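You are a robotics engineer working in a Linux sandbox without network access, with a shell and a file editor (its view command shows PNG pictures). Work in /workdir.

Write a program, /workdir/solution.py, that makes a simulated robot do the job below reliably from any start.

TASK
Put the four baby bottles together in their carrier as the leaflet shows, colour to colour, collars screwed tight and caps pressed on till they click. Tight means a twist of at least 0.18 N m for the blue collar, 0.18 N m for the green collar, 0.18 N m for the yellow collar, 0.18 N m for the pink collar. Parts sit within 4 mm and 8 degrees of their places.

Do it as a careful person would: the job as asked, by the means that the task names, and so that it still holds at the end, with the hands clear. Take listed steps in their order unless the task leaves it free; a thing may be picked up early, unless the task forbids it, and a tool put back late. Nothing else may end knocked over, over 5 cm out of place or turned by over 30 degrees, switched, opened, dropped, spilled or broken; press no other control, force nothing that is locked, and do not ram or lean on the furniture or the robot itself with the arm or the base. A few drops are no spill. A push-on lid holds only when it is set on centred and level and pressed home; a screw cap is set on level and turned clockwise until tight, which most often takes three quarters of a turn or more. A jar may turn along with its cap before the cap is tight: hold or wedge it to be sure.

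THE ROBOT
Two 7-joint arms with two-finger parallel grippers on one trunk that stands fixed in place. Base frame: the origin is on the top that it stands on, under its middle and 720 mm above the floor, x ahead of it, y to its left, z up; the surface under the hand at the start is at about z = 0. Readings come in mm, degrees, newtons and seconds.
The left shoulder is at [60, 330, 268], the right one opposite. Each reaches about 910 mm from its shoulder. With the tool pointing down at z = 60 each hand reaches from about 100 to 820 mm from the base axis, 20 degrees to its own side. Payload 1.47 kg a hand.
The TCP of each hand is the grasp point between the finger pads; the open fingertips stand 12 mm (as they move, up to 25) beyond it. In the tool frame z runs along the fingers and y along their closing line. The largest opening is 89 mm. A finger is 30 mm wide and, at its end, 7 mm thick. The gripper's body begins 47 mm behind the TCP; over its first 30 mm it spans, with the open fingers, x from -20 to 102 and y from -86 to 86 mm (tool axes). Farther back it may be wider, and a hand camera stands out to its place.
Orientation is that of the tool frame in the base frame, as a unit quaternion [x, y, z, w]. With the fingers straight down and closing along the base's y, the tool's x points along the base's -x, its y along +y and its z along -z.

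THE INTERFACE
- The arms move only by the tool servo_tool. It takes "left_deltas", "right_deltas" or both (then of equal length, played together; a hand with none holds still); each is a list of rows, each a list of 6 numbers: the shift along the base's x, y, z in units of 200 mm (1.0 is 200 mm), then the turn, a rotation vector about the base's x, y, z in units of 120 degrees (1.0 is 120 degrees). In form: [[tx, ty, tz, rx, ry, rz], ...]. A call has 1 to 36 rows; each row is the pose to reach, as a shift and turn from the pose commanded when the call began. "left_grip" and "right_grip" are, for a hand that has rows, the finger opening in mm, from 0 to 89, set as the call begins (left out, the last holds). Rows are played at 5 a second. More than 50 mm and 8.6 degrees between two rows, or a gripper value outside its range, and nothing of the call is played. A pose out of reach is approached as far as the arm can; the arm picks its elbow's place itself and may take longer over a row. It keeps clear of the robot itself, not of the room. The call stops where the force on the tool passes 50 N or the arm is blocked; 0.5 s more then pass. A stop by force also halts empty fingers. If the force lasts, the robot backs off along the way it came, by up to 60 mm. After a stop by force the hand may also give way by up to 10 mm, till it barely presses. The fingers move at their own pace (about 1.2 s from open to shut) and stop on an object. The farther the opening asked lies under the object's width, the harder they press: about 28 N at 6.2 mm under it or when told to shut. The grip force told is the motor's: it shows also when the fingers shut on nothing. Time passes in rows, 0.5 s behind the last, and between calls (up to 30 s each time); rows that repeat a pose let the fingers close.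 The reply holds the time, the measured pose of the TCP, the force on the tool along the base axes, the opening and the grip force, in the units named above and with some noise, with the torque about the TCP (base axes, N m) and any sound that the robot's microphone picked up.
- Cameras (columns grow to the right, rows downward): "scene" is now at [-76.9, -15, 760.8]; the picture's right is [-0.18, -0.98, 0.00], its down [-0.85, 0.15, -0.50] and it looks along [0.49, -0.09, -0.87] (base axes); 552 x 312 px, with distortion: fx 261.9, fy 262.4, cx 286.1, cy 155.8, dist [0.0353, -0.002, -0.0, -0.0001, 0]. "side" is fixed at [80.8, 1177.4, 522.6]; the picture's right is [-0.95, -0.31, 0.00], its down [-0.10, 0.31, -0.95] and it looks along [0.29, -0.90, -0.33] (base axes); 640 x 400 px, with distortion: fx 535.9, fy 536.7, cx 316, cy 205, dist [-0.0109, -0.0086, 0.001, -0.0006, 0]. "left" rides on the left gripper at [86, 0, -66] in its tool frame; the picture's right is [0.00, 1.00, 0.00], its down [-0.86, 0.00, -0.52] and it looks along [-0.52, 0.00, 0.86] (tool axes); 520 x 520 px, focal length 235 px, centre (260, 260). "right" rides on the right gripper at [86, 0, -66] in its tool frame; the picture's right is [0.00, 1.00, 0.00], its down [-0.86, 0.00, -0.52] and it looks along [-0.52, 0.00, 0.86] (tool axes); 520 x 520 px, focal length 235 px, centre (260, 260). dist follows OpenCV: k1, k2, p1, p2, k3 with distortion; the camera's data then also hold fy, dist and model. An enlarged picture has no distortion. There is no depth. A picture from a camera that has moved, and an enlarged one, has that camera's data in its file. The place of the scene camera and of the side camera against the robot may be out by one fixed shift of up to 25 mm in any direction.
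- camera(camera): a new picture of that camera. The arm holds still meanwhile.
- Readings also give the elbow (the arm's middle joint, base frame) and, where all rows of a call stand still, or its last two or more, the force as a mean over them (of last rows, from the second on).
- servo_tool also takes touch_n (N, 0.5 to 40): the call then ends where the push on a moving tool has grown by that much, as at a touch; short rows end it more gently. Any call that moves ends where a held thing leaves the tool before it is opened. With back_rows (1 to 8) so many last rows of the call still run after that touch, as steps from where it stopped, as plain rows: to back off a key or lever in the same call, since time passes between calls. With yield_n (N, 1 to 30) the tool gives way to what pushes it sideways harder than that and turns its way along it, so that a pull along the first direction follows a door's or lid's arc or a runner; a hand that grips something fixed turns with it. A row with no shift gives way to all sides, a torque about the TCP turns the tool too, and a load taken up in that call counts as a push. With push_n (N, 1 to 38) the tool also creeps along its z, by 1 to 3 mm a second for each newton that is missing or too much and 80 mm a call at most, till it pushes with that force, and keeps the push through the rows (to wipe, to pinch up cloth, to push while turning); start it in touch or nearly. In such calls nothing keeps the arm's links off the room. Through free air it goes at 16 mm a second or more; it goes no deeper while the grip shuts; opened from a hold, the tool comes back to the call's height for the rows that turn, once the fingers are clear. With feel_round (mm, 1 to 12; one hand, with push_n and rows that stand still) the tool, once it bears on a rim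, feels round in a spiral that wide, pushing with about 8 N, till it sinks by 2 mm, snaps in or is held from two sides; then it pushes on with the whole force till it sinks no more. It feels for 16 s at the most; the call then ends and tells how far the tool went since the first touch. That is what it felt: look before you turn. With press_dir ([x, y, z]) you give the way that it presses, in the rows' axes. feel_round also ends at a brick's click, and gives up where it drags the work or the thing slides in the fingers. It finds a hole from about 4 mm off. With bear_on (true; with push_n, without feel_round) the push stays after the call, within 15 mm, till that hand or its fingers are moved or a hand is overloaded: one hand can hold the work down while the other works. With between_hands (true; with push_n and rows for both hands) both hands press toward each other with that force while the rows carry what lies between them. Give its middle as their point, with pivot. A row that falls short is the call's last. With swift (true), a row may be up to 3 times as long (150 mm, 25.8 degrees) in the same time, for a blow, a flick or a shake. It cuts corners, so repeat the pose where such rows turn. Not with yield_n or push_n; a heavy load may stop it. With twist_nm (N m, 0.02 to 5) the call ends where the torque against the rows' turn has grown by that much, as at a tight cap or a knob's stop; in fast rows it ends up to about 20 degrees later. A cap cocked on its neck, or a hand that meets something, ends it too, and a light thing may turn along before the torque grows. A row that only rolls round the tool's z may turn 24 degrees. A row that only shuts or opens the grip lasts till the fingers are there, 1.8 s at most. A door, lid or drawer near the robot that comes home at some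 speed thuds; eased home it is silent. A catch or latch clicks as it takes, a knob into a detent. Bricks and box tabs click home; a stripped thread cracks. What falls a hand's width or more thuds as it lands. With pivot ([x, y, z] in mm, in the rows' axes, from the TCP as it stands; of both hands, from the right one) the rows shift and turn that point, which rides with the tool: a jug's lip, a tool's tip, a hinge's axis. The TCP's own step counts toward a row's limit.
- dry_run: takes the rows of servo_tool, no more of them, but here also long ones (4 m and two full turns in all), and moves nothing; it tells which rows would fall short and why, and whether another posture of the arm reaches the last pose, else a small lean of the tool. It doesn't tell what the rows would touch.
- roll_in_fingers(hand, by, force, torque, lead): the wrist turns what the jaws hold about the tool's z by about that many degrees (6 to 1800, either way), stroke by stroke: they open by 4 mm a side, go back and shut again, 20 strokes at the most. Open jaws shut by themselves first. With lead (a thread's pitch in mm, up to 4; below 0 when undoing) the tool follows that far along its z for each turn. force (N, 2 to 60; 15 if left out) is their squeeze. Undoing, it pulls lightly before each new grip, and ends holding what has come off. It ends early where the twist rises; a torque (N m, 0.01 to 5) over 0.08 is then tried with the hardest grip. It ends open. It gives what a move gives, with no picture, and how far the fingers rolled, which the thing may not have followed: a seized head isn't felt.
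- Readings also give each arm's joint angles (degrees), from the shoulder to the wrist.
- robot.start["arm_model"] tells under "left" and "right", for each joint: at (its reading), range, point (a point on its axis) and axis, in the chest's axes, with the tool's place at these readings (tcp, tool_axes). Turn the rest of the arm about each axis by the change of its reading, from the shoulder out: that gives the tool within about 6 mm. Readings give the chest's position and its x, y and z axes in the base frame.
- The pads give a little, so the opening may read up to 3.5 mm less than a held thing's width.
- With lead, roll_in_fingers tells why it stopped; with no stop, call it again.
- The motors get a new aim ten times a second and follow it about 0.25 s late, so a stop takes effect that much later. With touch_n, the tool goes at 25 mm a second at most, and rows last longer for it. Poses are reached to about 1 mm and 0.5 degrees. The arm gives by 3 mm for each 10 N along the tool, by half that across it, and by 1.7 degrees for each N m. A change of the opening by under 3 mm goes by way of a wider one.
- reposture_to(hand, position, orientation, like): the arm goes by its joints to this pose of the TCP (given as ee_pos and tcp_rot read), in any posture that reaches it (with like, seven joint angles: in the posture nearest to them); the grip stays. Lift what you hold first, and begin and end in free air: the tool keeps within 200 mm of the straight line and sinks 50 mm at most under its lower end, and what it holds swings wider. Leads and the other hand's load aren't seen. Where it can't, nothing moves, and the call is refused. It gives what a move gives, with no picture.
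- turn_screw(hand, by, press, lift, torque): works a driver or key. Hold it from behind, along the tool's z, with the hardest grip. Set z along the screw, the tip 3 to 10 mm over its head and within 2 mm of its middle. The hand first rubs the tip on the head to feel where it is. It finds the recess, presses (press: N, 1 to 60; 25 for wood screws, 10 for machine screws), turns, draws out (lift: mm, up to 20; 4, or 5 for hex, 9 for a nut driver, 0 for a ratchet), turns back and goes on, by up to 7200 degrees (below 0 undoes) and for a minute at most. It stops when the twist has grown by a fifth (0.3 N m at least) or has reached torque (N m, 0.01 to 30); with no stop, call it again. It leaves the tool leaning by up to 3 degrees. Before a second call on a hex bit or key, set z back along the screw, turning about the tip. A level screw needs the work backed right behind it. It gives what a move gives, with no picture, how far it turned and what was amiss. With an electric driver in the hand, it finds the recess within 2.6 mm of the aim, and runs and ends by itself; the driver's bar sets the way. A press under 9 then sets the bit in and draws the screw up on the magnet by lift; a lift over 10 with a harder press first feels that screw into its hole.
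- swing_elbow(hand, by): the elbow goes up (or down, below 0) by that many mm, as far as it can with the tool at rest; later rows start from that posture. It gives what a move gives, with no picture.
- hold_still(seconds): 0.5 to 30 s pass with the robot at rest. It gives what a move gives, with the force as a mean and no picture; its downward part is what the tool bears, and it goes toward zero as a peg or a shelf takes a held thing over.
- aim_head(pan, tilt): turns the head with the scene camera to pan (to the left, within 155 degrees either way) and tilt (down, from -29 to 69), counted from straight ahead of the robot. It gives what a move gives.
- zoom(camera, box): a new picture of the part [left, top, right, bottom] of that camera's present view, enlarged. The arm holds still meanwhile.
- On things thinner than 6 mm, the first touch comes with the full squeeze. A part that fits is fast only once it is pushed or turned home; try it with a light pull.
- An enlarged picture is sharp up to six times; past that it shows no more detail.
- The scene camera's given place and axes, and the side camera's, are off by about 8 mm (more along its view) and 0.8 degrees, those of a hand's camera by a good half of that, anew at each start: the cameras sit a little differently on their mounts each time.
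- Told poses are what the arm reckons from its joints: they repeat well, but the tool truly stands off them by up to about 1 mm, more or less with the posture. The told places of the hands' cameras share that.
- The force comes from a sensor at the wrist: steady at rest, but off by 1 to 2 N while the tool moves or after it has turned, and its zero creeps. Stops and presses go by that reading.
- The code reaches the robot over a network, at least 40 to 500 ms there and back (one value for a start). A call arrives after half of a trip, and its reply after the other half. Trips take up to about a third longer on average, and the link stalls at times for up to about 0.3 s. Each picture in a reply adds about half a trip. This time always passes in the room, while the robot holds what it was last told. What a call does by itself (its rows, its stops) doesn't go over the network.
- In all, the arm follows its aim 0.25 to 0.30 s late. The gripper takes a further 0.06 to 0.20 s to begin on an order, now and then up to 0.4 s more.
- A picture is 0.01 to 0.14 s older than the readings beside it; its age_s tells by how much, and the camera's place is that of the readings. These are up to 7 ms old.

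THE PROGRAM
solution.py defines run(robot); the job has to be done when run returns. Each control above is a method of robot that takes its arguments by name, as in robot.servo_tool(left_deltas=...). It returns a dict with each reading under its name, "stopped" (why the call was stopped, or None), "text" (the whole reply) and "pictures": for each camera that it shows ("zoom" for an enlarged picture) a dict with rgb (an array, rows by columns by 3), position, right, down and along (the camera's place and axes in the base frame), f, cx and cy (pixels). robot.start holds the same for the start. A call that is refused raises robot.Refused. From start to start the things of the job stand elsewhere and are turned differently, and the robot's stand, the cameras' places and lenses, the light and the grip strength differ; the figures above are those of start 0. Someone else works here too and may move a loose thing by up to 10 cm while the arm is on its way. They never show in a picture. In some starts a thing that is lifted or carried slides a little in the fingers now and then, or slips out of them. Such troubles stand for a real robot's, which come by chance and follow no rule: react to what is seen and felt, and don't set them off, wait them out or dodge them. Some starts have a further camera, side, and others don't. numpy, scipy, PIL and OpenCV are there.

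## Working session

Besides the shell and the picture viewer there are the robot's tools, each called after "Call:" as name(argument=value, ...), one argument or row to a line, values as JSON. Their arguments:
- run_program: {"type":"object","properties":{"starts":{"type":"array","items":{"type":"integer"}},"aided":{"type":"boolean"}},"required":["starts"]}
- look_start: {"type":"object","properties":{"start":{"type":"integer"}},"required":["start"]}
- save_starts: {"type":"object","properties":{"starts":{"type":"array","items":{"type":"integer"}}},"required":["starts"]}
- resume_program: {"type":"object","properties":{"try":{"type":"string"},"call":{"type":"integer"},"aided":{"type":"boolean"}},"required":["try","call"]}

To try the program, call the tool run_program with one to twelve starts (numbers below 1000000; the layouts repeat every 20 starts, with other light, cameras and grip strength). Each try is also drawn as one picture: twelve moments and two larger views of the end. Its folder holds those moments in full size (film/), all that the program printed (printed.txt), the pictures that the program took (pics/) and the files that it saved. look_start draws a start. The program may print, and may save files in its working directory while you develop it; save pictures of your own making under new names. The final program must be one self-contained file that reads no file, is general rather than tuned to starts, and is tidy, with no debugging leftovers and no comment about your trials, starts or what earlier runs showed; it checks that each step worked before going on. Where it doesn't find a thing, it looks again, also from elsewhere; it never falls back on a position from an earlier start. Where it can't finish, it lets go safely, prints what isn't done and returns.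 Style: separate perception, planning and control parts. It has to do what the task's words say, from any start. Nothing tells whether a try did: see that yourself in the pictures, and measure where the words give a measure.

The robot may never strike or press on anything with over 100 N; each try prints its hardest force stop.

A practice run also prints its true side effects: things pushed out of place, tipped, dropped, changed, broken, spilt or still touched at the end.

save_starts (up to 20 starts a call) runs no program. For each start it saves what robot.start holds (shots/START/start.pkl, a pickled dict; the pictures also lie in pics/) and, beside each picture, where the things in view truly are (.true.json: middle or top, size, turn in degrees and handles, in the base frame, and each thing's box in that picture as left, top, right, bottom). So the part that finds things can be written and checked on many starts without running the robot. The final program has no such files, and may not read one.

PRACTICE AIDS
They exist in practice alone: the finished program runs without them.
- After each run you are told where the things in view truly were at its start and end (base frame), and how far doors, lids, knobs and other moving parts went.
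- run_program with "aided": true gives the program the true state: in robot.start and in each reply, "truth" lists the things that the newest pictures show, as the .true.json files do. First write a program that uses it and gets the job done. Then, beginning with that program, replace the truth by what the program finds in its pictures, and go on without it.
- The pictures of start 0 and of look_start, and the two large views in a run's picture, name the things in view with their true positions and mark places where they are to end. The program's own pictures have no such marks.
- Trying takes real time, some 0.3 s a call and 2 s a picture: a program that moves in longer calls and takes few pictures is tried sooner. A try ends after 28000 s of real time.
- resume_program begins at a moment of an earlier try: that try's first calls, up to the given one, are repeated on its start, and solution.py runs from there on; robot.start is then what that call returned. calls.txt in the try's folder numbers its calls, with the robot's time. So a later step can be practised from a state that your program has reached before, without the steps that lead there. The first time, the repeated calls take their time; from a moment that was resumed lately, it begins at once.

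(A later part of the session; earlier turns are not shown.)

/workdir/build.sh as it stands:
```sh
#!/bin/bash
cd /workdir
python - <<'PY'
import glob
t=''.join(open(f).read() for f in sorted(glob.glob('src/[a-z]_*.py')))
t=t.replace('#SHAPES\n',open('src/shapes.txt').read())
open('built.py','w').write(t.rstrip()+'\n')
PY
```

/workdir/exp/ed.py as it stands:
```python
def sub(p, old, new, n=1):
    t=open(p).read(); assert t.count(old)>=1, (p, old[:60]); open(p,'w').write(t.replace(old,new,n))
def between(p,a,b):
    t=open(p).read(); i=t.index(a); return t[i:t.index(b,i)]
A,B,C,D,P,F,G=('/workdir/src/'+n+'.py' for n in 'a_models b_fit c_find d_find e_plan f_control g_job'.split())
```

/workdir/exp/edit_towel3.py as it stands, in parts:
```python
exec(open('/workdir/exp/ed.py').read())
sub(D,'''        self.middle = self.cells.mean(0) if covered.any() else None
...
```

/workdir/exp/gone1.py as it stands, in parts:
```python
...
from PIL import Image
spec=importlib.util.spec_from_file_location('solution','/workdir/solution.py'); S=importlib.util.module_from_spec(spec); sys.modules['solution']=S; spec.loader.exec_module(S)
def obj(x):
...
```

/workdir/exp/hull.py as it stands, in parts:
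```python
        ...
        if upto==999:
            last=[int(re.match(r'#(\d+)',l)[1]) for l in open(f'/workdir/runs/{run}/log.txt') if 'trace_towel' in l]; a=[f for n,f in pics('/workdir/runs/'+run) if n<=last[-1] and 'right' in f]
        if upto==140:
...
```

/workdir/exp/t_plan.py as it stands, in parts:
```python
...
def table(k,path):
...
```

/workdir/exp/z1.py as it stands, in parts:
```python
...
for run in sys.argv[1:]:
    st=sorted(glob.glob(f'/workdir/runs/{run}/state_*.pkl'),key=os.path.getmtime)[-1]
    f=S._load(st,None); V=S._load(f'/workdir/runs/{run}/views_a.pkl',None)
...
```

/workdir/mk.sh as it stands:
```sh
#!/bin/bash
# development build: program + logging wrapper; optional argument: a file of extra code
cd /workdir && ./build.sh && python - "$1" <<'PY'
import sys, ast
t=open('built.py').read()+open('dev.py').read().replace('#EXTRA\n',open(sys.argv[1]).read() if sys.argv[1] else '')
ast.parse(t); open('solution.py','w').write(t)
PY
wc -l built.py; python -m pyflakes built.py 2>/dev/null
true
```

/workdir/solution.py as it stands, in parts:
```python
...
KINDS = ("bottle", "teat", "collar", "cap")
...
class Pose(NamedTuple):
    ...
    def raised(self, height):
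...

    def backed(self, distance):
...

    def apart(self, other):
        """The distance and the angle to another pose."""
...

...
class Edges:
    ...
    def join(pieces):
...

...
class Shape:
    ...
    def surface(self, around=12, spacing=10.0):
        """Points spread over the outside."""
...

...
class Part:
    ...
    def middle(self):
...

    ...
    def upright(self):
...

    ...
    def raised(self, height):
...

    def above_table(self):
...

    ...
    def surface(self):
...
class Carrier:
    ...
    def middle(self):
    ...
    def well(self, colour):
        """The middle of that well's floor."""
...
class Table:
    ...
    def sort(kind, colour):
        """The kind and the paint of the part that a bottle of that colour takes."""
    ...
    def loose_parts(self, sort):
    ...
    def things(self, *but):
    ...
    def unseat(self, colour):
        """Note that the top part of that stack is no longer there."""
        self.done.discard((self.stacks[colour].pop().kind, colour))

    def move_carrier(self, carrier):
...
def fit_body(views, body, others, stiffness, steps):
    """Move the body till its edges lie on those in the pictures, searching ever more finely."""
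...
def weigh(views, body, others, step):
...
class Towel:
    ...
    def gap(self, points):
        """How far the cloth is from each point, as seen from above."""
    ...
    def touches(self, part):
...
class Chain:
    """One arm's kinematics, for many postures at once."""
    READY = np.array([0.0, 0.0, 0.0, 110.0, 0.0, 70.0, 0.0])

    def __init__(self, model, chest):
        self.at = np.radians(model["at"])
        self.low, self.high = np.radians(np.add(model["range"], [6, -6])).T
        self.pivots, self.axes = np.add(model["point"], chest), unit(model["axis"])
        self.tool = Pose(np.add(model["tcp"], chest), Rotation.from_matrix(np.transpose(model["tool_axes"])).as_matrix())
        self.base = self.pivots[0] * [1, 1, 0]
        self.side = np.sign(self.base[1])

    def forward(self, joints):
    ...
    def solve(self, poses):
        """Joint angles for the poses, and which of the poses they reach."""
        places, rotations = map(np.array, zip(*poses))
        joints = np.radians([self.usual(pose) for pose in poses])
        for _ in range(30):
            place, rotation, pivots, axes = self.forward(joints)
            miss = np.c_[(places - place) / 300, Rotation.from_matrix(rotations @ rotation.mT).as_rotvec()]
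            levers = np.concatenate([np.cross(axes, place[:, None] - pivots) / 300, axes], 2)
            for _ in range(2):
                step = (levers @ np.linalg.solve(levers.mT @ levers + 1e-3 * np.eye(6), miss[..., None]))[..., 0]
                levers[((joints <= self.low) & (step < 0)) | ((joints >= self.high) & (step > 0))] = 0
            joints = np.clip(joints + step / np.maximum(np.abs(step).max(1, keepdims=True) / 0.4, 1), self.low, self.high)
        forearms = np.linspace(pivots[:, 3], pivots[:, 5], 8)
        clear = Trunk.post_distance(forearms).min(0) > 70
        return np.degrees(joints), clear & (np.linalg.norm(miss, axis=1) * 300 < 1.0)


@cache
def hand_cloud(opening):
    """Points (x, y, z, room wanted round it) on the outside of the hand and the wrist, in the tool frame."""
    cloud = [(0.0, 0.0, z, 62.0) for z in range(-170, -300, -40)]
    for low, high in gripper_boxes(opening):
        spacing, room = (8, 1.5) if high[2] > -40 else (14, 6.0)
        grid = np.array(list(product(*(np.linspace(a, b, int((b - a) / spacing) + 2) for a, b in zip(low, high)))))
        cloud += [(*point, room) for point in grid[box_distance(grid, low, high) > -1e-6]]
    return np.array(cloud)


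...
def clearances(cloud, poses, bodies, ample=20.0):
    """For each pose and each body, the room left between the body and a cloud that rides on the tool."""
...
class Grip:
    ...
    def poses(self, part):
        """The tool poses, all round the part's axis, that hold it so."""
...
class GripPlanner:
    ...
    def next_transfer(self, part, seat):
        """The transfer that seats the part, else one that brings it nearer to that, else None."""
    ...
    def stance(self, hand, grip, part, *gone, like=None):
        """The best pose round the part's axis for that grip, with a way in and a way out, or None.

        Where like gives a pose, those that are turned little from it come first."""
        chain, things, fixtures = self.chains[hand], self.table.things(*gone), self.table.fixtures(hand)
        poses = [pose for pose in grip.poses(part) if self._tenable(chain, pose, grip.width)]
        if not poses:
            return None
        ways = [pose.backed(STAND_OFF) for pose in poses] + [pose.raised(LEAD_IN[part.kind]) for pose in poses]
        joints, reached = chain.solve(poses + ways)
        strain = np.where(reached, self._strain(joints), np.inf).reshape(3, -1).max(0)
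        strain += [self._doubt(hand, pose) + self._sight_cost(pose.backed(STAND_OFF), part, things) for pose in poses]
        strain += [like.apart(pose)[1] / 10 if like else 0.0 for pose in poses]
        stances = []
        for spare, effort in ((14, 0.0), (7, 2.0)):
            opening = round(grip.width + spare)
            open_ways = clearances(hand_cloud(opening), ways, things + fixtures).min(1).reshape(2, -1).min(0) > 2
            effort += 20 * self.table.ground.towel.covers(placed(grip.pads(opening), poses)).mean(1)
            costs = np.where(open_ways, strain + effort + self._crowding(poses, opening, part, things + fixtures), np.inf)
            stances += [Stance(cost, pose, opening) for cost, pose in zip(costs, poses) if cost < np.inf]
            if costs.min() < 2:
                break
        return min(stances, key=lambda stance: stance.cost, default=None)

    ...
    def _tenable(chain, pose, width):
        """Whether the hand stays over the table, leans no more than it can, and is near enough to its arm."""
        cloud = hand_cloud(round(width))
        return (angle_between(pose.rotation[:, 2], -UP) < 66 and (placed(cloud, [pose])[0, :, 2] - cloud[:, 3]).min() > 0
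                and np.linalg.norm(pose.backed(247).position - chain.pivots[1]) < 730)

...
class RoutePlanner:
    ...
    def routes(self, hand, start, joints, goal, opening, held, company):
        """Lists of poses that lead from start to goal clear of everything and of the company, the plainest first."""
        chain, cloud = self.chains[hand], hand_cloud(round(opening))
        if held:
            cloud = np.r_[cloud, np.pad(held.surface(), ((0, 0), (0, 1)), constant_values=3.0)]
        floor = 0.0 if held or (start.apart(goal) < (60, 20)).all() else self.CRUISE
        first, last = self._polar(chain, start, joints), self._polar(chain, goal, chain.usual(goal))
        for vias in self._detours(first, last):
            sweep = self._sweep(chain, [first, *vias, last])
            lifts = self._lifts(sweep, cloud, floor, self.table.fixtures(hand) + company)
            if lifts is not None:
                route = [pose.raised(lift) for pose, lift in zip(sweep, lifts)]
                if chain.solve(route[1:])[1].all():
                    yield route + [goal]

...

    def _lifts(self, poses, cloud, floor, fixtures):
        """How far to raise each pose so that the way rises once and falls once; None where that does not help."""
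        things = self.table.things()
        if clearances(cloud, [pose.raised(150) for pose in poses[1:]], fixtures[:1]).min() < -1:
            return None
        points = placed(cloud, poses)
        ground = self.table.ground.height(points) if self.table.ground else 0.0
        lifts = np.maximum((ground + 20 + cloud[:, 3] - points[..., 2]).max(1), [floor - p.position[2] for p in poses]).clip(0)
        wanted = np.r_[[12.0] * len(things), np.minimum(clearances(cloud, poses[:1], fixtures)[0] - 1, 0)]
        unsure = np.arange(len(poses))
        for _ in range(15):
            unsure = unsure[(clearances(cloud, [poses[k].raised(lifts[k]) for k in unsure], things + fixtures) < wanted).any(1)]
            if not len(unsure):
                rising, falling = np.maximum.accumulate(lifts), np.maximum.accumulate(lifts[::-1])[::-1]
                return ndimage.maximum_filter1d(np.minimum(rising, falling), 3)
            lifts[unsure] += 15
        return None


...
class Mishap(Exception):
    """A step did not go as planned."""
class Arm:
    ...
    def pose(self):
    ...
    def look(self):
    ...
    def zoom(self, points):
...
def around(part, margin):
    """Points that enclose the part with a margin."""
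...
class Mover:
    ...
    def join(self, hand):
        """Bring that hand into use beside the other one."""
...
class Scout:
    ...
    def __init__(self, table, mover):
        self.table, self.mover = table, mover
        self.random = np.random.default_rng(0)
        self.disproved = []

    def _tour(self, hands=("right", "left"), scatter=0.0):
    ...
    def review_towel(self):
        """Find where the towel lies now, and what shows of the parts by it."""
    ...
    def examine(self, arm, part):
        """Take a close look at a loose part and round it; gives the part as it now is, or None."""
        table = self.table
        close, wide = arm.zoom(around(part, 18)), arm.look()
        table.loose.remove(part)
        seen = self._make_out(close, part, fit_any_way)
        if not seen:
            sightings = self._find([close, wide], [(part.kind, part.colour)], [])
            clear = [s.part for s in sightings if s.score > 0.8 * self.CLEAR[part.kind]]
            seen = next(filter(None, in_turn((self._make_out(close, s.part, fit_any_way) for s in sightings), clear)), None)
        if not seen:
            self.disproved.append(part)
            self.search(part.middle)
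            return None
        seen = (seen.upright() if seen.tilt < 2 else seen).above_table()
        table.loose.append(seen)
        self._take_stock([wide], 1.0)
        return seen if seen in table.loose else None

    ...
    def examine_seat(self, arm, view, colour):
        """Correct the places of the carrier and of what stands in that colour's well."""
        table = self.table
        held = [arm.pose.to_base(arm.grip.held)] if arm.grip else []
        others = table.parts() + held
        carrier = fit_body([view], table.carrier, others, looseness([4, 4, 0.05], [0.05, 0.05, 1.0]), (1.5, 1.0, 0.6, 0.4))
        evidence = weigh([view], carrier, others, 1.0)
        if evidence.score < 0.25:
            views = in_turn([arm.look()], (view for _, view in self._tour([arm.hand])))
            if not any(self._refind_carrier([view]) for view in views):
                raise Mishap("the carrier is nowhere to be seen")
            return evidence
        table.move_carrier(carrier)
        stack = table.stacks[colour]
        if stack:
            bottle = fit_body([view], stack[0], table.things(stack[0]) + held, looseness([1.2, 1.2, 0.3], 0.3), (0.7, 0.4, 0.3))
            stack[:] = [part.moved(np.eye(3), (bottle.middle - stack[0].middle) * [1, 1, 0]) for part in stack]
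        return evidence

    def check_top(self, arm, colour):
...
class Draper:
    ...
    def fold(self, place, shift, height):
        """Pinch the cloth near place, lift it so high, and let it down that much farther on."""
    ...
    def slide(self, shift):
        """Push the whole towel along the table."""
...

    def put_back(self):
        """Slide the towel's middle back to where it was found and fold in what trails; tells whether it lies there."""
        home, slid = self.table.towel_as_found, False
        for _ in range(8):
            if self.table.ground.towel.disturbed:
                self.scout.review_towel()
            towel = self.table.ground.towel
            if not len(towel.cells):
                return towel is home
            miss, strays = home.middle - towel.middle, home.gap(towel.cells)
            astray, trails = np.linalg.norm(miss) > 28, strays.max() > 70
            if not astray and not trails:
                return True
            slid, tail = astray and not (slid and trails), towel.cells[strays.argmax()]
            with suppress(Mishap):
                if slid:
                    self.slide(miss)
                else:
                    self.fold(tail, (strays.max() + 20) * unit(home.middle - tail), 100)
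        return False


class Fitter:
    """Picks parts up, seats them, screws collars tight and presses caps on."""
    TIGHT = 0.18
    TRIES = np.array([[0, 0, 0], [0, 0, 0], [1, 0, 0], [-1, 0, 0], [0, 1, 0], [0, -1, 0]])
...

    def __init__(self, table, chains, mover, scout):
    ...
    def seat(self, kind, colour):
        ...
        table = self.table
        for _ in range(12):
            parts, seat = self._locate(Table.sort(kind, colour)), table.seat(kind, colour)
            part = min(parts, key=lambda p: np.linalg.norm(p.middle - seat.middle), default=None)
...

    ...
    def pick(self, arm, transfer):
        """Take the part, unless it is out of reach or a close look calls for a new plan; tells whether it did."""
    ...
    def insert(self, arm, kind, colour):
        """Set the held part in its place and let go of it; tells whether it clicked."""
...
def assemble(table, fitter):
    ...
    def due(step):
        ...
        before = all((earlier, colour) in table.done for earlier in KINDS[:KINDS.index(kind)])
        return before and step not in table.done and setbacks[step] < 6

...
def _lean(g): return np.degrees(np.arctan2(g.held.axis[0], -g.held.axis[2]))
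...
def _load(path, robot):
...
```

```bash
cd /workdir && cat > exp/edit_39.py <<'EOF'
exec(open('/workdir/exp/ed.py').read())
sub(P,'''    READY = np.array([0.0, 0.0, 0.0, 110.0, 0.0, 70.0, 0.0])
''','''    READY = np.array([0.0, 0.0, 0.0, 110.0, 0.0, 70.0, 0.0])
    WRIST = 247.0
''')
sub(P,'''        return np.degrees(joints), clear & (np.linalg.norm(miss, axis=1) * 300 < 1.0)
''','''        return np.degrees(joints), clear & (np.linalg.norm(miss, axis=1) * 300 < 1.0)

    def forearm_room(self, poses, things):
        """For each pose, how far the forearm stays over the parts, even if the elbow sinks to one side."""
        wrists = np.array([pose.backed(self.WRIST).position for pose in poses]).reshape(-1, 3)
        forearms = np.linspace(wrists, (wrists + self.pivots[1]) / 2, 8)
        room = np.full(len(poses), np.inf)
        for part in (thing for thing in things if isinstance(thing, Part)):
            offset = forearms - [*part.middle[:2], part.surface()[:, 2].max()]
            gaps = np.hypot(0.45 * np.linalg.norm(offset[..., :2], axis=2), offset[..., 2].clip(0))
            room = np.minimum(room, gaps.min(0))
        return room
''')
sub(P,"pose.backed(247).position - chain.pivots[1]","pose.backed(chain.WRIST).position - chain.pivots[1]")
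sub(P,'''        strain += [like.apart(pose)[1] / 10 if like else 0.0 for pose in poses]
''','''        strain += [like.apart(pose)[1] / 10 if like else 0.0 for pose in poses]
        strain += np.maximum(80 - chain.forearm_room(poses, things), 0) / 3
''')
sub(P,"lifts = self._lifts(sweep, cloud, floor,","lifts = self._lifts(chain, sweep, cloud, floor,")
sub(P,"def _lifts(self, poses, cloud, floor, fixtures):","def _lifts(self, chain, poses, cloud, floor, fixtures):")
sub(P,'''            unsure = unsure[(clearances(cloud, [poses[k].raised(lifts[k]) for k in unsure], things + fixtures) < wanted).any(1)]
''','''            raised = [poses[k].raised(lifts[k]) for k in unsure]
            unsure = unsure[(clearances(cloud, raised, things + fixtures) < wanted).any(1) | (chain.forearm_room(raised, things) < 75)]
''')
sub(G,'''        if stack:
            bottle = fit_body(''','''        if stack:
            top = weigh([view], stack[-1], table.things(stack[-1]) + held, 2.5)
            if top.points > 12 and top.outline < 0.35:
                raise Mishap(f"the {table.unseat(colour).name} is no longer in its place")
            bottle = fit_body(''')
sub(G,'''"""Correct the places of the carrier and of what stands in that colour's well."""''','''"""Correct the places of the carrier and of what stands in that colour's well, and make sure that it still does."""''')
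sub(A,'''        """Note that the top part of that stack is no longer there."""
        self.done.discard((self.stacks[colour].pop().kind, colour))
''','''        """Note that the top part of that stack is no longer there; gives that part."""
        part = self.stacks[colour].pop()
        self.done.discard((part.kind, colour))
        return part
''')
sub(G,'''        self.disproved = []
''','''        self.disproved, self.last_examined = [], None
''')
sub(G,'''        close, wide = arm.zoom(around(part, 18)), arm.look()
        table.loose.remove(part)
''','''        close, wide = arm.zoom(around(part, 18)), arm.look()
        if part is self.last_examined and table.ground.towel.touches(part) and weigh([close], part, (), 1.0).points < 35:
            return part
        table.loose.remove(part)
''')
sub(G,'''        """Take a close look at a loose part and round it; gives the part as it now is, or None."""''',
'''        """Take a close look at a loose part and round it; gives the part as it now is, or None.

        Where the towel hides a part that has just been made out from another side, that earlier look stands."""''')
sub(G,'''        seen = (seen.upright() if seen.tilt < 2 else seen).above_table()
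''','''        seen = self.last_examined = (seen.upright() if seen.tilt < 2 else seen).above_table()
''')
old=between(G,"    def put_back(self):","\n\nclass Fitter")
sub(G,old,'''    def put_back(self):
        """Fold in what trails of the towel, then slide its middle back to where it was; tells whether it lies there."""
        home = self.table.towel_as_found
        for leeway in (28, 18, 18, 18, 18, 18, 28, 28, 28):
            if self.table.ground.towel.disturbed:
                self.scout.review_towel()
            towel = self.table.ground.towel
            if not len(towel.cells):
                return towel is home
            miss, strays = home.middle - towel.middle, home.gap(towel.cells)
            if np.linalg.norm(miss) < leeway and strays.max() < 2.6 * leeway:
                return True
            tail = towel.cells[strays.argmax()]
            rim = home.cells[np.linalg.norm(home.cells - tail, axis=1).argmin()]
            with suppress(Mishap):
                if strays.max() > 40:
                    self.fold(tail, (rim + home.middle) / 2 - tail, 100)
                else:
                    self.slide(miss)
        return False
''')
sub(G,"        for _ in range(12):\n            parts, seat","        for _ in range(9):\n            parts, seat")
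sub(G,"setbacks[step] < 6","setbacks[step] < 5")
EOF
python exp/edit_39.py && ./mk.sh && cat > exp/pl14.py <<'EOF'
import sys,glob,os,time; sys.path.insert(0,'/workdir')
os.chdir('/tmp')
import importlib.util, numpy as np
spec=importlib.util.spec_from_file_location('solution','/workdir/solution.py'); S=importlib.util.module_from_spec(spec); sys.modules['solution']=S; spec.loader.exec_module(S)
real=S.Chain.forearm_room
for run in sys.argv[1:]:
    for st in sorted(glob.glob(f'/workdir/runs/{run}/state_*.pkl'),key=lambda f:int(f.split('_')[-1][:-4])):
        n=st.split('_')[-1][:-4]
        l=[l for l in open(f'/workdir/runs/{run}/log.txt') if l.startswith(f'#{n} ') and ' fit (' in l]
        if not l: continue
        kind,colour=eval(l[-1].split(' fit ')[1]); f=S._load(st,None); T=f.table
        parts=T.loose_parts(T.sort(kind,colour))
        if not parts or len(T.stacks[colour])!=S.KINDS.index(kind): continue
        seat=T.seat(kind,colour); part=min(parts,key=lambda p:np.linalg.norm(p.middle-seat.middle))
        if part.tilt<20: continue
        out=[]
        for fn in (lambda s,p,t:np.full(len(p),np.inf),real):
            S.Chain.forearm_room=fn; t0=time.time(); r=f.planner.next_transfer(part,seat)
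            if not r: out.append('None'); continue
            d=f.planner.stance(r.hand,r.grip,r.goal,part); c=f.planner.chains[r.hand]
            out.append(f'{r.hand[0]} lean {S._lean(r.grip):.0f} cost {r.pick.cost:.1f}+{d.cost:.1f} room {real(c,[r.pick.pose,d.pose],T.things(part)).round()} goal {r.goal.middle.round()} {time.time()-t0:.0f}s')
        print(run[-4:],n,part.name,f't{part.tilt:.0f}',' || '.join(out))
EOF
python exp/pl14.py 038_start1010 038_start1001 038_start1017 038_start1084 038_start1099
```

```text
2489 built.py
1010 226 teat t86 r lean 110 cost 0.4+1.2 room [138. 135.] goal [528. 276.  12.] 3s || r lean 110 cost 0.4+1.2 room [138. 135.] goal [528. 276.  12.] 4s
1010 264 teat t110 r lean 86 cost 0.8+3.2 room [128.  71.] goal [576. 348.  25.] 3s || l lean -56 cost 1.2+4.5 room [126. 179.] goal [576. 348.  29.] 3s
1010 424 teat t98 l lean 62 cost 0.6+2.5 room [ 93. 110.] goal [528. 276.  33.] 8s || l lean 62 cost 0.6+2.5 room [ 93. 110.] goal [528. 276.  33.] 8s
1001 146 blue bottle t90 l lean 55 cost 0.7+1.2 room [188. 173.] goal [432. 684.  55.] 5s || l lean 55 cost 0.7+1.2 room [188. 173.] goal [432. 684.  55.] 5s
1017 90 pink bottle t90 l lean 110 cost 4.5+0.5 room [161. 184.] goal [ 432. -108.   26.] 15s || l lean 110 cost 4.5+0.5 room [161. 184.] goal [ 432. -108.   26.] 15s
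1017 373 yellow collar t177 r lean 145 cost 0.9+5.6 room [193.  46.] goal [168. -12.  25.] 2s || r lean 145 cost 0.9+6.3 room [193. 178.] goal [ 264. -540.   25.] 2s
1084 143 blue bottle t89 l lean 90 cost 0.2+1.0 room [202. 213.] goal [528. 396.  26.] 7s || l lean 90 cost 0.2+1.0 room [202. 213.] goal [528. 396.  26.] 8s
1099 834 pink collar t108 r lean 86 cost 0.6+7.0 room [187. 126.] goal [ 312. -420.   30.] 7s || r lean 86 cost 0.6+7.0 room [187. 126.] goal [ 312. -420.   30.] 7s
1099 992 pink collar t99 r lean -38 cost 6.3+1.7 room [181. 152.] goal [ 432. -372.   18.] 12s || r lean -38 cost 6.3+1.7 room [181. 152.] goal [ 432. -372.   18.] 12s
1099 1269 pink collar t120 r lean 86 cost 6.6+4.0 room [181. 145.] goal [ 432. -372.   30.] 3s || r lean 86 cost 6.6+4.0 room [181. 145.] goal [ 432. -372.   30.] 3s
```

```bash
cd /workdir && python - <<'EOF'
exec(open('/workdir/exp/ed.py').read())
sub(P,"np.maximum(80 - chain.forearm_room(poses, things), 0) / 3","np.maximum(85 - chain.forearm_room(poses, things), 0) / 2")
open('/workdir/exp/e22.py','w').write("_MAXCLOCK = 2100\n")
EOF
./mk.sh exp/e22.py && python -m pyflakes built.py 2>/dev/null | head; python -c "import ast;ast.parse(open('solution.py').read())"
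```

```text
2489 built.py
```

Call:
run_program(
  starts=[1119,1113,1104,1110,1107,1109,1111,1115],
  aided=true,
)

```text
start 1119: the program ran to its end; ended at 2101 s after 1272 calls; force stops 0; side effects: none; picture: runs/039_start1119/film.png
truly, at the start (base frame, mm): bottle carrier middle [370.0, -70.0, 15.0], turned -90.0 degrees; blue baby bottle middle [456.0, 207.0, 63.0], turned 145.0 degrees; rubber teat middle [574.0, 402.0, 22.0], turned -95.0 degrees; green baby bottle middle [480.0, -61.0, 55.0], turned -98.0 degrees; rubber teat middle [558.0, 265.0, 22.0], turned 38.0 degrees; yellow baby bottle middle [232.0, 65.0, 55.0], turned 104.0 degrees; rubber teat middle [173.0, 135.0, 22.0], turned 108.0 degrees; pink baby bottle middle [370.0, 333.0, 63.0], turned -90.0 degrees; rubber teat middle [462.0, 71.0, 22.0], turned -93.0 degrees; blue collar middle [486.0, -276.0, 15.0], turned -23.0 degrees; blue bottle cap middle [563.0, -329.0, 23.0], turned -5.0 degrees; green collar middle [416.0, -468.0, 18.0], turned 4.0 degrees; green bottle cap middle [262.0, -229.0, 23.0], turned 97.0 degrees; yellow collar middle [399.0, -603.0, 10.0], turned 83.0 degrees; yellow bottle cap middle [374.0, -277.0, 31.0], turned 1.0 degrees; pink collar middle [547.0, -568.0, 12.0], turned 47.0 degrees
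truly, at the end (base frame, mm): bottle carrier middle [370.0, -70.0, 15.0], turned -90.0 degrees; blue baby bottle middle [373.0, 49.0, 63.0], turned 98.0 degrees; rubber teat middle [374.0, 50.0, 133.0], turned -165.0 degrees; green baby bottle middle [374.0, -29.0, 63.0], turned -106.0 degrees; rubber teat middle [375.0, -29.0, 133.0], turned -13.0 degrees; yellow baby bottle middle [372.0, -110.0, 63.0], turned 73.0 degrees; rubber teat middle [372.0, -109.0, 133.0], turned 40.0 degrees; pink baby bottle middle [374.0, -190.0, 63.0], turned -146.0 degrees; rubber teat middle [375.0, -191.0, 133.0], turned -151.0 degrees; blue collar middle [373.0, 49.0, 115.0], turned -61.0 degrees; blue bottle cap middle [563.0, -329.0, 23.0], turned -5.0 degrees; green collar middle [374.0, -29.0, 115.0], turned -130.0 degrees; green bottle cap middle [262.0, -229.0, 23.0], turned 97.0 degrees; yellow collar middle [372.0, -110.0, 115.0], turned -61.0 degrees; yellow bottle cap middle [374.0, -277.0, 31.0], turned 1.0 degrees; pink collar middle [563.0, -625.0, 26.0], turned -124.0 degrees
Setback: the collar for the pink bottle is not to be got hold of.
ABORTED by the development limits
calls 1272 pics 376 clock 2101 real 3509 cpu 545 MB 494 cpus 2

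start 1113: the program ran to its end; ended at 1090 s after 668 calls; force stops 0; side effects: none; picture: runs/039_start1113/film.png
truly, at the start (base frame, mm): bottle carrier middle [359.0, 13.0, 15.0], turned -91.0 degrees; blue baby bottle middle [486.0, 24.0, 55.0], turned 62.0 degrees; rubber teat middle [367.0, 336.0, 30.0], turned 91.0 degrees; green baby bottle middle [438.0, 398.0, 63.0], turned 9.0 degrees; rubber teat middle [482.0, 320.0, 30.0], turned -94.0 degrees; yellow baby bottle middle [631.0, 322.0, 55.0], turned -98.0 degrees; rubber teat middle [282.0, 417.0, 30.0], turned 91.0 degrees; pink baby bottle middle [365.0, 419.0, 63.0], turned -89.0 degrees; rubber teat middle [185.0, 368.0, 22.0], turned 7.0 degrees; blue collar middle [287.0, -207.0, 18.0], turned 90.0 degrees; blue bottle cap middle [385.0, -214.0, 31.0], turned -39.0 degrees; green collar middle [535.0, -447.0, 13.0], turned -136.0 degrees; green bottle cap middle [476.0, -127.0, 23.0], turned -149.0 degrees; yellow collar middle [581.0, -205.0, 10.0], turned -125.0 degrees; yellow bottle cap middle [369.0, -365.0, 31.0], turned -73.0 degrees; pink collar middle [187.0, -120.0, 10.0], turned -113.0 degrees
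truly, at the end (base frame, mm): bottle carrier middle [359.0, 13.0, 15.0], turned -91.0 degrees; blue baby bottle middle [364.0, 133.0, 63.0], turned 37.0 degrees; rubber teat middle [360.0, -109.0, 133.0], turned 18.0 degrees; green baby bottle middle [362.0, 54.0, 63.0], turned -65.0 degrees; rubber teat middle [363.0, -28.0, 133.0], turned -168.0 degrees; yellow baby bottle middle [363.0, -28.0, 63.0], turned 78.0 degrees; rubber teat middle [364.0, 133.0, 133.0], turned -3.0 degrees; pink baby bottle middle [360.0, -108.0, 63.0], turned 169.0 degrees; rubber teat middle [362.0, 54.0, 133.0], turned -62.0 degrees; blue collar middle [364.0, 133.0, 115.0], turned -81.0 degrees; blue bottle cap middle [364.0, 133.0, 141.0], turned 80.0 degrees; green collar middle [362.0, 54.0, 115.0], turned 26.0 degrees; green bottle cap middle [362.0, 54.0, 141.0], turned -130.0 degrees; yellow collar middle [363.0, -28.0, 115.0], turned -170.0 degrees; yellow bottle cap middle [363.0, -28.0, 141.0], turned -17.0 degrees; pink collar middle [360.0, -108.0, 115.0], turned 47.0 degrees
All four bottles are put together.
calls 668 pics 152 clock 1090 real 2241 cpu 138 MB 468 cpus 2

start 1104: the program ran to its end; ended at 1210 s after 687 calls; force stops 0; side effects: none; picture: runs/039_start1104/film.png
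truly, at the start (base frame, mm): bottle carrier middle [257.0, 41.0, 15.0], turned -92.0 degrees; blue baby bottle middle [483.0, 328.0, 26.0], turned -96.0 degrees; rubber teat middle [134.0, 189.0, 22.0], turned -175.0 degrees; green baby bottle middle [401.0, 120.0, 55.0], turned 175.0 degrees; rubber teat middle [361.0, 190.0, 22.0], turned 119.0 degrees; yellow baby bottle middle [383.0, 450.0, 63.0], turned -63.0 degrees; rubber teat middle [187.0, 433.0, 30.0], turned 90.0 degrees; pink baby bottle middle [270.0, 433.0, 63.0], turned -90.0 degrees; rubber teat middle [377.0, 288.0, 30.0], turned 97.0 degrees; blue collar middle [387.0, -284.0, 18.0], turned 4.0 degrees; blue bottle cap middle [385.0, 1.0, 23.0], turned -99.0 degrees; green collar middle [269.0, -302.0, 18.0], turned 0.0 degrees; green bottle cap middle [254.0, -374.0, 31.0], turned -88.0 degrees; yellow collar middle [187.0, -373.0, 18.0], turned 90.0 degrees; yellow bottle cap middle [441.0, -429.0, 24.0], turned 72.0 degrees; pink collar middle [178.0, -471.0, 10.0], turned 157.0 degrees
truly, at the end (base frame, mm): bottle carrier middle [257.0, 42.0, 15.0], turned -92.0 degrees; blue baby bottle middle [265.0, 161.0, 63.0], turned -130.0 degrees; rubber teat middle [257.0, 1.0, 133.0], turned 87.0 degrees; green baby bottle middle [262.0, 82.0, 63.0], turned 138.0 degrees; rubber teat middle [255.0, -78.0, 133.0], turned -28.0 degrees; yellow baby bottle middle [258.0, 0.0, 63.0], turned 112.0 degrees; rubber teat middle [265.0, 160.0, 133.0], turned 1.0 degrees; pink baby bottle middle [255.0, -78.0, 63.0], turned 77.0 degrees; rubber teat middle [262.0, 81.0, 133.0], turned 37.0 degrees; blue collar middle [265.0, 161.0, 115.0], turned -122.0 degrees; blue bottle cap middle [265.0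, 161.0, 141.0], turned -89.0 degrees; green collar middle [262.0, 82.0, 115.0], turned 165.0 degrees; green bottle cap middle [262.0, 82.0, 141.0], turned -15.0 degrees; yellow collar middle [258.0, 0.0, 115.0], turned -122.0 degrees; yellow bottle cap middle [258.0, 0.0, 141.0], turned 104.0 degrees; pink collar middle [255.0, -78.0, 115.0], turned -41.0 degrees
All four bottles are put together.
calls 687 pics 160 clock 1210 real 2466 cpu 165 MB 464 cpus 2

start 1110: the program ran to its end; ended at 980 s after 591 calls; force stops 0; side effects: none; picture: runs/039_start1110/film.png
truly, at the start (base frame, mm): bottle carrier middle [365.0, -70.0, 15.0], turned -89.0 degrees; blue baby bottle middle [485.0, 66.0, 55.0], turned 39.0 degrees; rubber teat middle [180.0, 203.0, 22.0], turned 164.0 degrees; green baby bottle middle [471.0, -180.0, 55.0], turned -154.0 degrees; rubber teat middle [641.0, 259.0, 22.0], turned -38.0 degrees; yellow baby bottle middle [480.0, 346.0, 63.0], turned -89.0 degrees; rubber teat middle [527.0, 182.0, 18.0], turned -92.0 degrees; pink baby bottle middle [370.0, 333.0, 63.0], turned -90.0 degrees; rubber teat middle [216.0, 67.0, 22.0], turned 125.0 degrees; blue collar middle [287.0, -307.0, 18.0], turned 90.0 degrees; blue bottle cap middle [358.0, -391.0, 31.0], turned 153.0 degrees; green collar middle [418.0, -288.0, 18.0], turned -49.0 degrees; green bottle cap middle [464.0, -29.0, 23.0], turned 61.0 degrees; yellow collar middle [256.0, -205.0, 10.0], turned -52.0 degrees; yellow bottle cap middle [439.0, -490.0, 31.0], turned 68.0 degrees; pink collar middle [443.0, -584.0, 11.0], turned 85.0 degrees
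truly, at the end (base frame, mm): bottle carrier middle [365.0, -70.0, 15.0], turned -89.0 degrees; blue baby bottle middle [366.0, 51.0, 63.0], turned 4.0 degrees; rubber teat middle [369.0, -111.0, 133.0], turned 121.0 degrees; green baby bottle middle [367.0, -29.0, 63.0], turned -160.0 degrees; rubber teat middle [367.0, -29.0, 133.0], turned 155.0 degrees; yellow baby bottle middle [369.0, -110.0, 63.0], turned -176.0 degrees; rubber teat middle [367.0, 51.0, 133.0], turned 14.0 degrees; pink baby bottle middle [371.0, -189.0, 63.0], turned 112.0 degrees; rubber teat middle [370.0, -190.0, 133.0], turned 33.0 degrees; blue collar middle [366.0, 51.0, 115.0], turned -84.0 degrees; blue bottle cap middle [366.0, 51.0, 141.0], turned -144.0 degrees; green collar middle [367.0, -29.0, 115.0], turned 153.0 degrees; green bottle cap middle [367.0, -29.0, 141.0], turned 110.0 degrees; yellow collar middle [369.0, -110.0, 115.0], turned 78.0 degrees; yellow bottle cap middle [369.0, -110.0, 141.0], turned 126.0 degrees; pink collar middle [371.0, -189.0, 115.0], turned -175.0 degrees
All four bottles are put together.
calls 591 pics 135 clock 980 real 1780 cpu 144 MB 467 cpus 2

start 1107: the program ran to its end; ended at 970 s after 549 calls; force stops 0; side effects: none; picture: runs/039_start1107/film.png
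truly, at the start (base frame, mm): bottle carrier middle [363.0, 15.0, 15.0], turned -95.0 degrees; blue baby bottle middle [446.0, 373.0, 63.0], turned 83.0 degrees; rubber teat middle [237.0, 177.0, 22.0], turned -75.0 degrees; green baby bottle middle [490.0, 156.0, 55.0], turned -149.0 degrees; rubber teat middle [471.0, 23.0, 22.0], turned -150.0 degrees; yellow baby bottle middle [460.0, 560.0, 25.0], turned 177.0 degrees; rubber teat middle [645.0, 439.0, 22.0], turned -67.0 degrees; pink baby bottle middle [370.0, 433.0, 63.0], turned -90.0 degrees; rubber teat middle [613.0, 368.0, 22.0], turned -114.0 degrees; blue collar middle [287.0, -207.0, 18.0], turned 90.0 degrees; blue bottle cap middle [479.0, -63.0, 23.0], turned 104.0 degrees; green collar middle [571.0, -249.0, 10.0], turned 131.0 degrees; green bottle cap middle [151.0, -126.0, 23.0], turned -172.0 degrees; yellow collar middle [398.0, -216.0, 18.0], turned -9.0 degrees; yellow bottle cap middle [336.0, -479.0, 23.0], turned -135.0 degrees; pink collar middle [416.0, -301.0, 18.0], turned -143.0 degrees
truly, at the end (base frame, mm): bottle carrier middle [364.0, 16.0, 15.0], turned -95.0 degrees; blue baby bottle middle [377.0, 136.0, 63.0], turned 36.0 degrees; rubber teat middle [363.0, -24.0, 133.0], turned -91.0 degrees; green baby bottle middle [371.0, 55.0, 63.0], turned 164.0 degrees; rubber teat middle [357.0, -104.0, 133.0], turned 157.0 degrees; yellow baby bottle middle [363.0, -25.0, 63.0], turned 178.0 degrees; rubber teat middle [378.0, 135.0, 133.0], turned -162.0 degrees; pink baby bottle middle [357.0, -103.0, 63.0], turned 160.0 degrees; rubber teat middle [370.0, 54.0, 133.0], turned 172.0 degrees; blue collar middle [377.0, 136.0, 115.0], turned -57.0 degrees; blue bottle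 cap middle [377.0, 136.0, 141.0], turned 118.0 degrees; green collar middle [371.0, 55.0, 115.0], turned -61.0 degrees; green bottle cap middle [371.0, 55.0, 141.0], turned -158.0 degrees; yellow collar middle [363.0, -25.0, 115.0], turned -157.0 degrees; yellow bottle cap middle [363.0, -25.0, 141.0], turned -55.0 degrees; pink collar middle [357.0, -103.0, 115.0], turned 29.0 degrees
All four bottles are put together.
calls 549 pics 109 clock 970 real 1714 cpu 133 MB 469 cpus 2

start 1109: the program ran to its end; ended at 1339 s after 607 calls; force stops 2, the hardest at 50 N; side effects: none; picture: runs/039_start1109/film.png
truly, at the start (base frame, mm): bottle carrier middle [353.0, 16.0, 15.0], turned -88.0 degrees; blue baby bottle middle [567.0, 325.0, 25.0], turned -97.0 degrees; rubber teat middle [370.0, 350.0, 30.0], turned 90.0 degrees; green baby bottle middle [536.0, 228.0, 56.0], turned 50.0 degrees; rubber teat middle [233.0, 163.0, 22.0], turned -66.0 degrees; yellow baby bottle middle [559.0, 543.0, 55.0], turned 148.0 degrees; rubber teat middle [153.0, 249.0, 22.0], turned 60.0 degrees; pink baby bottle middle [370.0, 433.0, 63.0], turned -90.0 degrees; rubber teat middle [474.0, 40.0, 22.0], turned -7.0 degrees; blue collar middle [160.0, -154.0, 10.0], turned -3.0 degrees; blue bottle cap middle [305.0, -486.0, 23.0], turned -150.0 degrees; green collar middle [370.0, -373.0, 18.0], turned 90.0 degrees; green bottle cap middle [581.0, -332.0, 23.0], turned -29.0 degrees; yellow collar middle [287.0, -373.0, 18.0], turned 90.0 degrees; yellow bottle cap middle [395.0, -233.0, 31.0], turned -86.0 degrees; pink collar middle [582.0, -236.0, 10.0], turned -96.0 degrees
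truly, at the end (base frame, mm): bottle carrier middle [354.0, 16.0, 15.0], turned -88.0 degrees; blue baby bottle middle [352.0, 137.0, 63.0], turned 62.0 degrees; rubber teat middle [352.0, 138.0, 133.0], turned -160.0 degrees; green baby bottle middle [356.0, 57.0, 63.0], turned -166.0 degrees; rubber teat middle [358.0, -23.0, 133.0], turned -78.0 degrees; yellow baby bottle middle [359.0, -23.0, 63.0], turned 62.0 degrees; rubber teat middle [356.0, 58.0, 133.0], turned -114.0 degrees; pink baby bottle middle [361.0, -102.0, 63.0], turned -117.0 degrees; rubber teat middle [361.0, -102.0, 133.0], turned 15.0 degrees; blue collar middle [352.0, 137.0, 115.0], turned -131.0 degrees; blue bottle cap middle [352.0, 137.0, 141.0], turned -65.0 degrees; green collar middle [356.0, 57.0, 115.0], turned 163.0 degrees; green bottle cap middle [356.0, 57.0, 141.0], turned -13.0 degrees; yellow collar middle [359.0, -23.0, 115.0], turned -73.0 degrees; yellow bottle cap middle [359.0, -23.0, 141.0], turned -60.0 degrees; pink collar middle [361.0, -102.0, 115.0], turned 128.0 degrees
Setback: the pink bottle is not in the fingers, which stand at 8 mm.
Setback: the green bottle is not in the fingers, which stand at 0 mm.
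All four bottles are put together.
calls 607 pics 115 clock 1339 real 2345 cpu 192 MB 464 cpus 2

start 1111: the program ran to its end; ended at 1094 s after 604 calls; force stops 0; side effects: none; picture: runs/039_start1111/film.png
truly, at the start (base frame, mm): bottle carrier middle [370.0, -20.0, 15.0], turned -90.0 degrees; blue baby bottle middle [571.0, 314.0, 25.0], turned 98.0 degrees; rubber teat middle [369.0, 292.0, 30.0], turned 91.0 degrees; green baby bottle middle [485.0, 8.0, 55.0], turned -59.0 degrees; rubber teat middle [466.0, 214.0, 30.0], turned -30.0 degrees; yellow baby bottle middle [450.0, 377.0, 63.0], turned -89.0 degrees; rubber teat middle [201.0, 140.0, 22.0], turned -54.0 degrees; pink baby bottle middle [541.0, 403.0, 55.0], turned -132.0 degrees; rubber teat middle [288.0, 207.0, 30.0], turned 91.0 degrees; blue collar middle [601.0, -470.0, 10.0], turned -32.0 degrees; blue bottle cap middle [597.0, -252.0, 23.0], turned -25.0 degrees; green collar middle [442.0, -236.0, 18.0], turned 109.0 degrees; green bottle cap middle [402.0, -509.0, 23.0], turned 27.0 degrees; yellow collar middle [238.0, -554.0, 10.0], turned 100.0 degrees; yellow bottle cap middle [275.0, -204.0, 27.0], turned 25.0 degrees; pink collar middle [565.0, -368.0, 10.0], turned 161.0 degrees
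truly, at the end (base frame, mm): bottle carrier middle [370.0, -20.0, 15.0], turned -90.0 degrees; blue baby bottle middle [373.0, 100.0, 63.0], turned 80.0 degrees; rubber teat middle [374.0, 99.0, 133.0], turned 58.0 degrees; green baby bottle middle [372.0, 20.0, 63.0], turned -95.0 degrees; rubber teat middle [373.0, 20.0, 133.0], turned -89.0 degrees; yellow baby bottle middle [374.0, -59.0, 63.0], turned -142.0 degrees; rubber teat middle [373.0, -140.0, 133.0], turned -86.0 degrees; pink baby bottle middle [373.0, -140.0, 63.0], turned 133.0 degrees; rubber teat middle [374.0, -59.0, 133.0], turned 47.0 degrees; blue collar middle [373.0, 100.0, 115.0], turned -179.0 degrees; blue bottle cap middle [373.0, 100.0, 141.0], turned 104.0 degrees; green collar middle [372.0, 20.0, 115.0], turned -68.0 degrees; green bottle cap middle [372.0, 20.0, 141.0], turned 92.0 degrees; yellow collar middle [374.0, -59.0, 115.0], turned -17.0 degrees; yellow bottle cap middle [374.0, -59.0, 141.0], turned -6.0 degrees; pink collar middle [373.0, -140.0, 115.0], turned -14.0 degrees
Setback: the yellow bottle is not in the fingers, which stand at 0 mm.
All four bottles are put together.
calls 604 pics 140 clock 1094 real 1883 cpu 172 MB 496 cpus 2

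start 1115: the program ran to its end; ended at 904 s after 543 calls; force stops 0; side effects: none; picture: runs/039_start1115/film.png
truly, at the start (base frame, mm): bottle carrier middle [355.0, -20.0, 15.0], turned -97.0 degrees; blue baby bottle middle [589.0, 298.0, 55.0], turned 1.0 degrees; rubber teat middle [370.0, 300.0, 30.0], turned 90.0 degrees; green baby bottle middle [493.0, 100.0, 26.0], turned 4.0 degrees; rubber teat middle [551.0, 458.0, 22.0], turned 28.0 degrees; yellow baby bottle middle [468.0, 311.0, 63.0], turned -69.0 degrees; rubber teat middle [541.0, 389.0, 22.0], turned -97.0 degrees; pink baby bottle middle [370.0, 383.0, 63.0], turned -90.0 degrees; rubber teat middle [208.0, 129.0, 22.0], turned 48.0 degrees; blue collar middle [489.0, 11.0, 10.0], turned 83.0 degrees; blue bottle cap middle [575.0, -275.0, 23.0], turned -77.0 degrees; green collar middle [380.0, -480.0, 14.0], turned -174.0 degrees; green bottle cap middle [373.0, -236.0, 31.0], turned -11.0 degrees; yellow collar middle [287.0, -423.0, 18.0], turned 90.0 degrees; yellow bottle cap middle [241.0, -210.0, 27.0], turned 1.0 degrees; pink collar middle [453.0, -264.0, 18.0], turned -154.0 degrees
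truly, at the end (base frame, mm): bottle carrier middle [355.0, -20.0, 15.0], turned -97.0 degrees; blue baby bottle middle [374.0, 100.0, 63.0], turned -55.0 degrees; rubber teat middle [353.0, -61.0, 133.0], turned 9.0 degrees; green baby bottle middle [364.0, 20.0, 63.0], turned -79.0 degrees; rubber teat middle [374.0, 99.0, 133.0], turned -43.0 degrees; yellow baby bottle middle [354.0, -60.0, 63.0], turned -144.0 degrees; rubber teat middle [364.0, 19.0, 133.0], turned -168.0 degrees; pink baby bottle middle [343.0, -139.0, 63.0], turned -177.0 degrees; rubber teat middle [343.0, -139.0, 133.0], turned 31.0 degrees; blue collar middle [374.0, 100.0, 115.0], turned -22.0 degrees; blue bottle cap middle [374.0, 100.0, 141.0], turned 41.0 degrees; green collar middle [364.0, 20.0, 115.0], turned 65.0 degrees; green bottle cap middle [364.0, 20.0, 141.0], turned -30.0 degrees; yellow collar middle [354.0, -60.0, 115.0], turned -61.0 degrees; yellow bottle cap middle [354.0, -60.0, 141.0], turned -56.0 degrees; pink collar middle [343.0, -139.0, 115.0], turned 19.0 degrees
All four bottles are put together.
calls 543 pics 122 clock 904 real 1697 cpu 143 MB 493 cpus 2
```

```bash
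cd /workdir && grep -h "next_transfer\|MISHAP\|_trace_towel\|put_back\|on_towel ->\|search ->\|fit (" runs/039_start1119/log.txt | awk '/fit \(.collar., .pink/{f=1} f' | cut -c1-175 | head -70
```

```text
#412 [676] fit ('collar', 'pink')
#471 [754] _trace_towel -> 4 views, middle [ 526.2 -649.9    0. ] cells 1682 touching []
#471 [754] search -> [('collar', 'pink')] pink cap [ 509.6 -465.    27.6] t8.9 
#471 [754] on_towel -> right [ 556.  -524.    24.2] [158.6   0.    0. ]
#478 [772] on_towel -> right [ 556.  -524.    24.2] [128.6   0.    0. ]
#503 [805] _trace_towel -> 4 views, middle [ 518.8 -674.4    0. ] cells 1399 touching []
#503 [805] next_transfer -> right pink collar [ 562.  -625.8   26.2] t99.2 ERR [-1.  -0.8  0.2] tilt 100 lean 62 cost 22.6 open 56 goal [ 432.  -372.    27.2] t0
#578 [938] _trace_towel -> 4 views, middle [ 518.6 -674.9    0. ] cells 1408 touching []
#578 [938] search -> [] pink collar [ 562.4 -625.9   25.2] t99.3 ERR [-0.6 -0.9 -0.8] tilt 100
#578 [938] next_transfer -> right pink collar [ 562.4 -625.9   25.2] t99.3 ERR [-0.6 -0.9 -0.8] tilt 100 lean 62 cost 22.0 open 63 goal [ 432.  -372.    27.2] t0
#656 [1072] _trace_towel -> 4 views, middle [ 519.  -674.4    0. ] cells 1396 touching []
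#656 [1072] search -> [] pink collar [ 562.5 -625.5   25.4] t96.8 ERR [-0.5 -0.5 -0.6] tilt 100
#656 [1072] next_transfer -> right pink collar [ 562.5 -625.5   25.4] t96.8 ERR [-0.5 -0.5 -0.6] tilt 100 lean 62 cost 22.9 open 63 goal [ 432.  -372.    27.2] t0
#737 [1218] _trace_towel -> 4 views, middle [ 518.6 -674.4    0. ] cells 1406 touching []
#737 [1218] search -> [] pink collar [ 562.3 -625.8   24.9] t99.2 ERR [-0.7 -0.8 -1.1] tilt 100
#737 [1218] next_transfer -> right pink collar [ 562.3 -625.8   24.9] t99.2 ERR [-0.7 -0.8 -1.1] tilt 100 lean 62 cost 23.0 open 63 goal [ 432.  -372.    27.2] t0
#815 [1346] _trace_towel -> 4 views, middle [ 518.9 -674.3    0. ] cells 1405 touching []
#815 [1346] search -> [] pink collar [ 562.4 -625.6   24.8] t99.0 ERR [-0.6 -0.6 -1.2] tilt 100
#815 [1346] next_transfer -> right pink collar [ 562.4 -625.6   24.8] t99.0 ERR [-0.6 -0.6 -1.2] tilt 100 lean 62 cost 22.6 open 63 goal [ 432.  -372.    27.2] t0
#890 [1467] _trace_towel -> 4 views, middle [ 518.1 -674.8    0. ] cells 1413 touching []
#890 [1467] search -> [] pink collar [ 562.2 -626.    25. ] t99.2 ERR [-0.8 -1.  -1. ] tilt 100
#890 [1467] next_transfer -> right pink collar [ 562.2 -626.    25. ] t99.2 ERR [-0.8 -1.  -1. ] tilt 100 lean 62 cost 23.0 open 63 goal [ 432.  -372.    27.2] t0
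#974 [1603] _trace_towel -> 4 views, middle [ 518.8 -674.7    0. ] cells 1403 touching []
#974 [1603] search -> [] pink collar [ 562.2 -625.9   24.9] t99.3 ERR [-0.8 -0.9 -1.1] tilt 100
#974 [1603] next_transfer -> right pink collar [ 562.2 -625.9   24.9] t99.3 ERR [-0.8 -0.9 -1.1] tilt 100 lean 62 cost 22.6 open 63 goal [ 432.  -372.    27.2] t0
#1052 [1725] _trace_towel -> 4 views, middle [ 518.5 -674.5    0. ] cells 1405 touching []
#1052 [1725] search -> [] pink collar [ 562.3 -625.6   25.1] t99.3 ERR [-0.7 -0.6 -0.9] tilt 100
#1052 [1725] next_transfer -> right pink collar [ 562.3 -625.6   25.1] t99.3 ERR [-0.7 -0.6 -0.9] tilt 100 lean 62 cost 22.0 open 63 goal [ 432.  -372.    27.2] t0
#1136 [1864] _trace_towel -> 4 views, middle [ 518.7 -674.2    0. ] cells 1408 touching []
#1136 [1864] search -> [] pink collar [ 562.3 -625.6   25.3] t99.2 ERR [-0.7 -0.6 -0.7] tilt 100
#1136 [1864] next_transfer -> right pink collar [ 562.3 -625.6   25.3] t99.2 ERR [-0.7 -0.6 -0.7] tilt 100 lean 62 cost 21.7 open 63 goal [ 432.  -372.    27.2] t0
#1214 [1987] _trace_towel -> 4 views, middle [ 518.3 -674.8    0. ] cells 1410 touching []
#1214 [1987] search -> [] pink collar [ 562.3 -625.7   25. ] t99.1 ERR [-0.7 -0.7 -1. ] tilt 100
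#1214 [1987] MISHAP the collar for the pink bottle is not to be got hold of
#1216 [1990] search -> [] pink collar [ 562.3 -625.7   25. ] t99.1 ERR [-0.7 -0.7 -1. ] tilt 100
#1216 [1990] fit ('collar', 'pink')
#1216 [1990] next_transfer -> right pink collar [ 562.3 -625.7   25. ] t99.1 ERR [-0.7 -0.7 -1. ] tilt 100 lean 62 cost 22.3 open 63 goal [ 432.  -372.    27.2] t0
```

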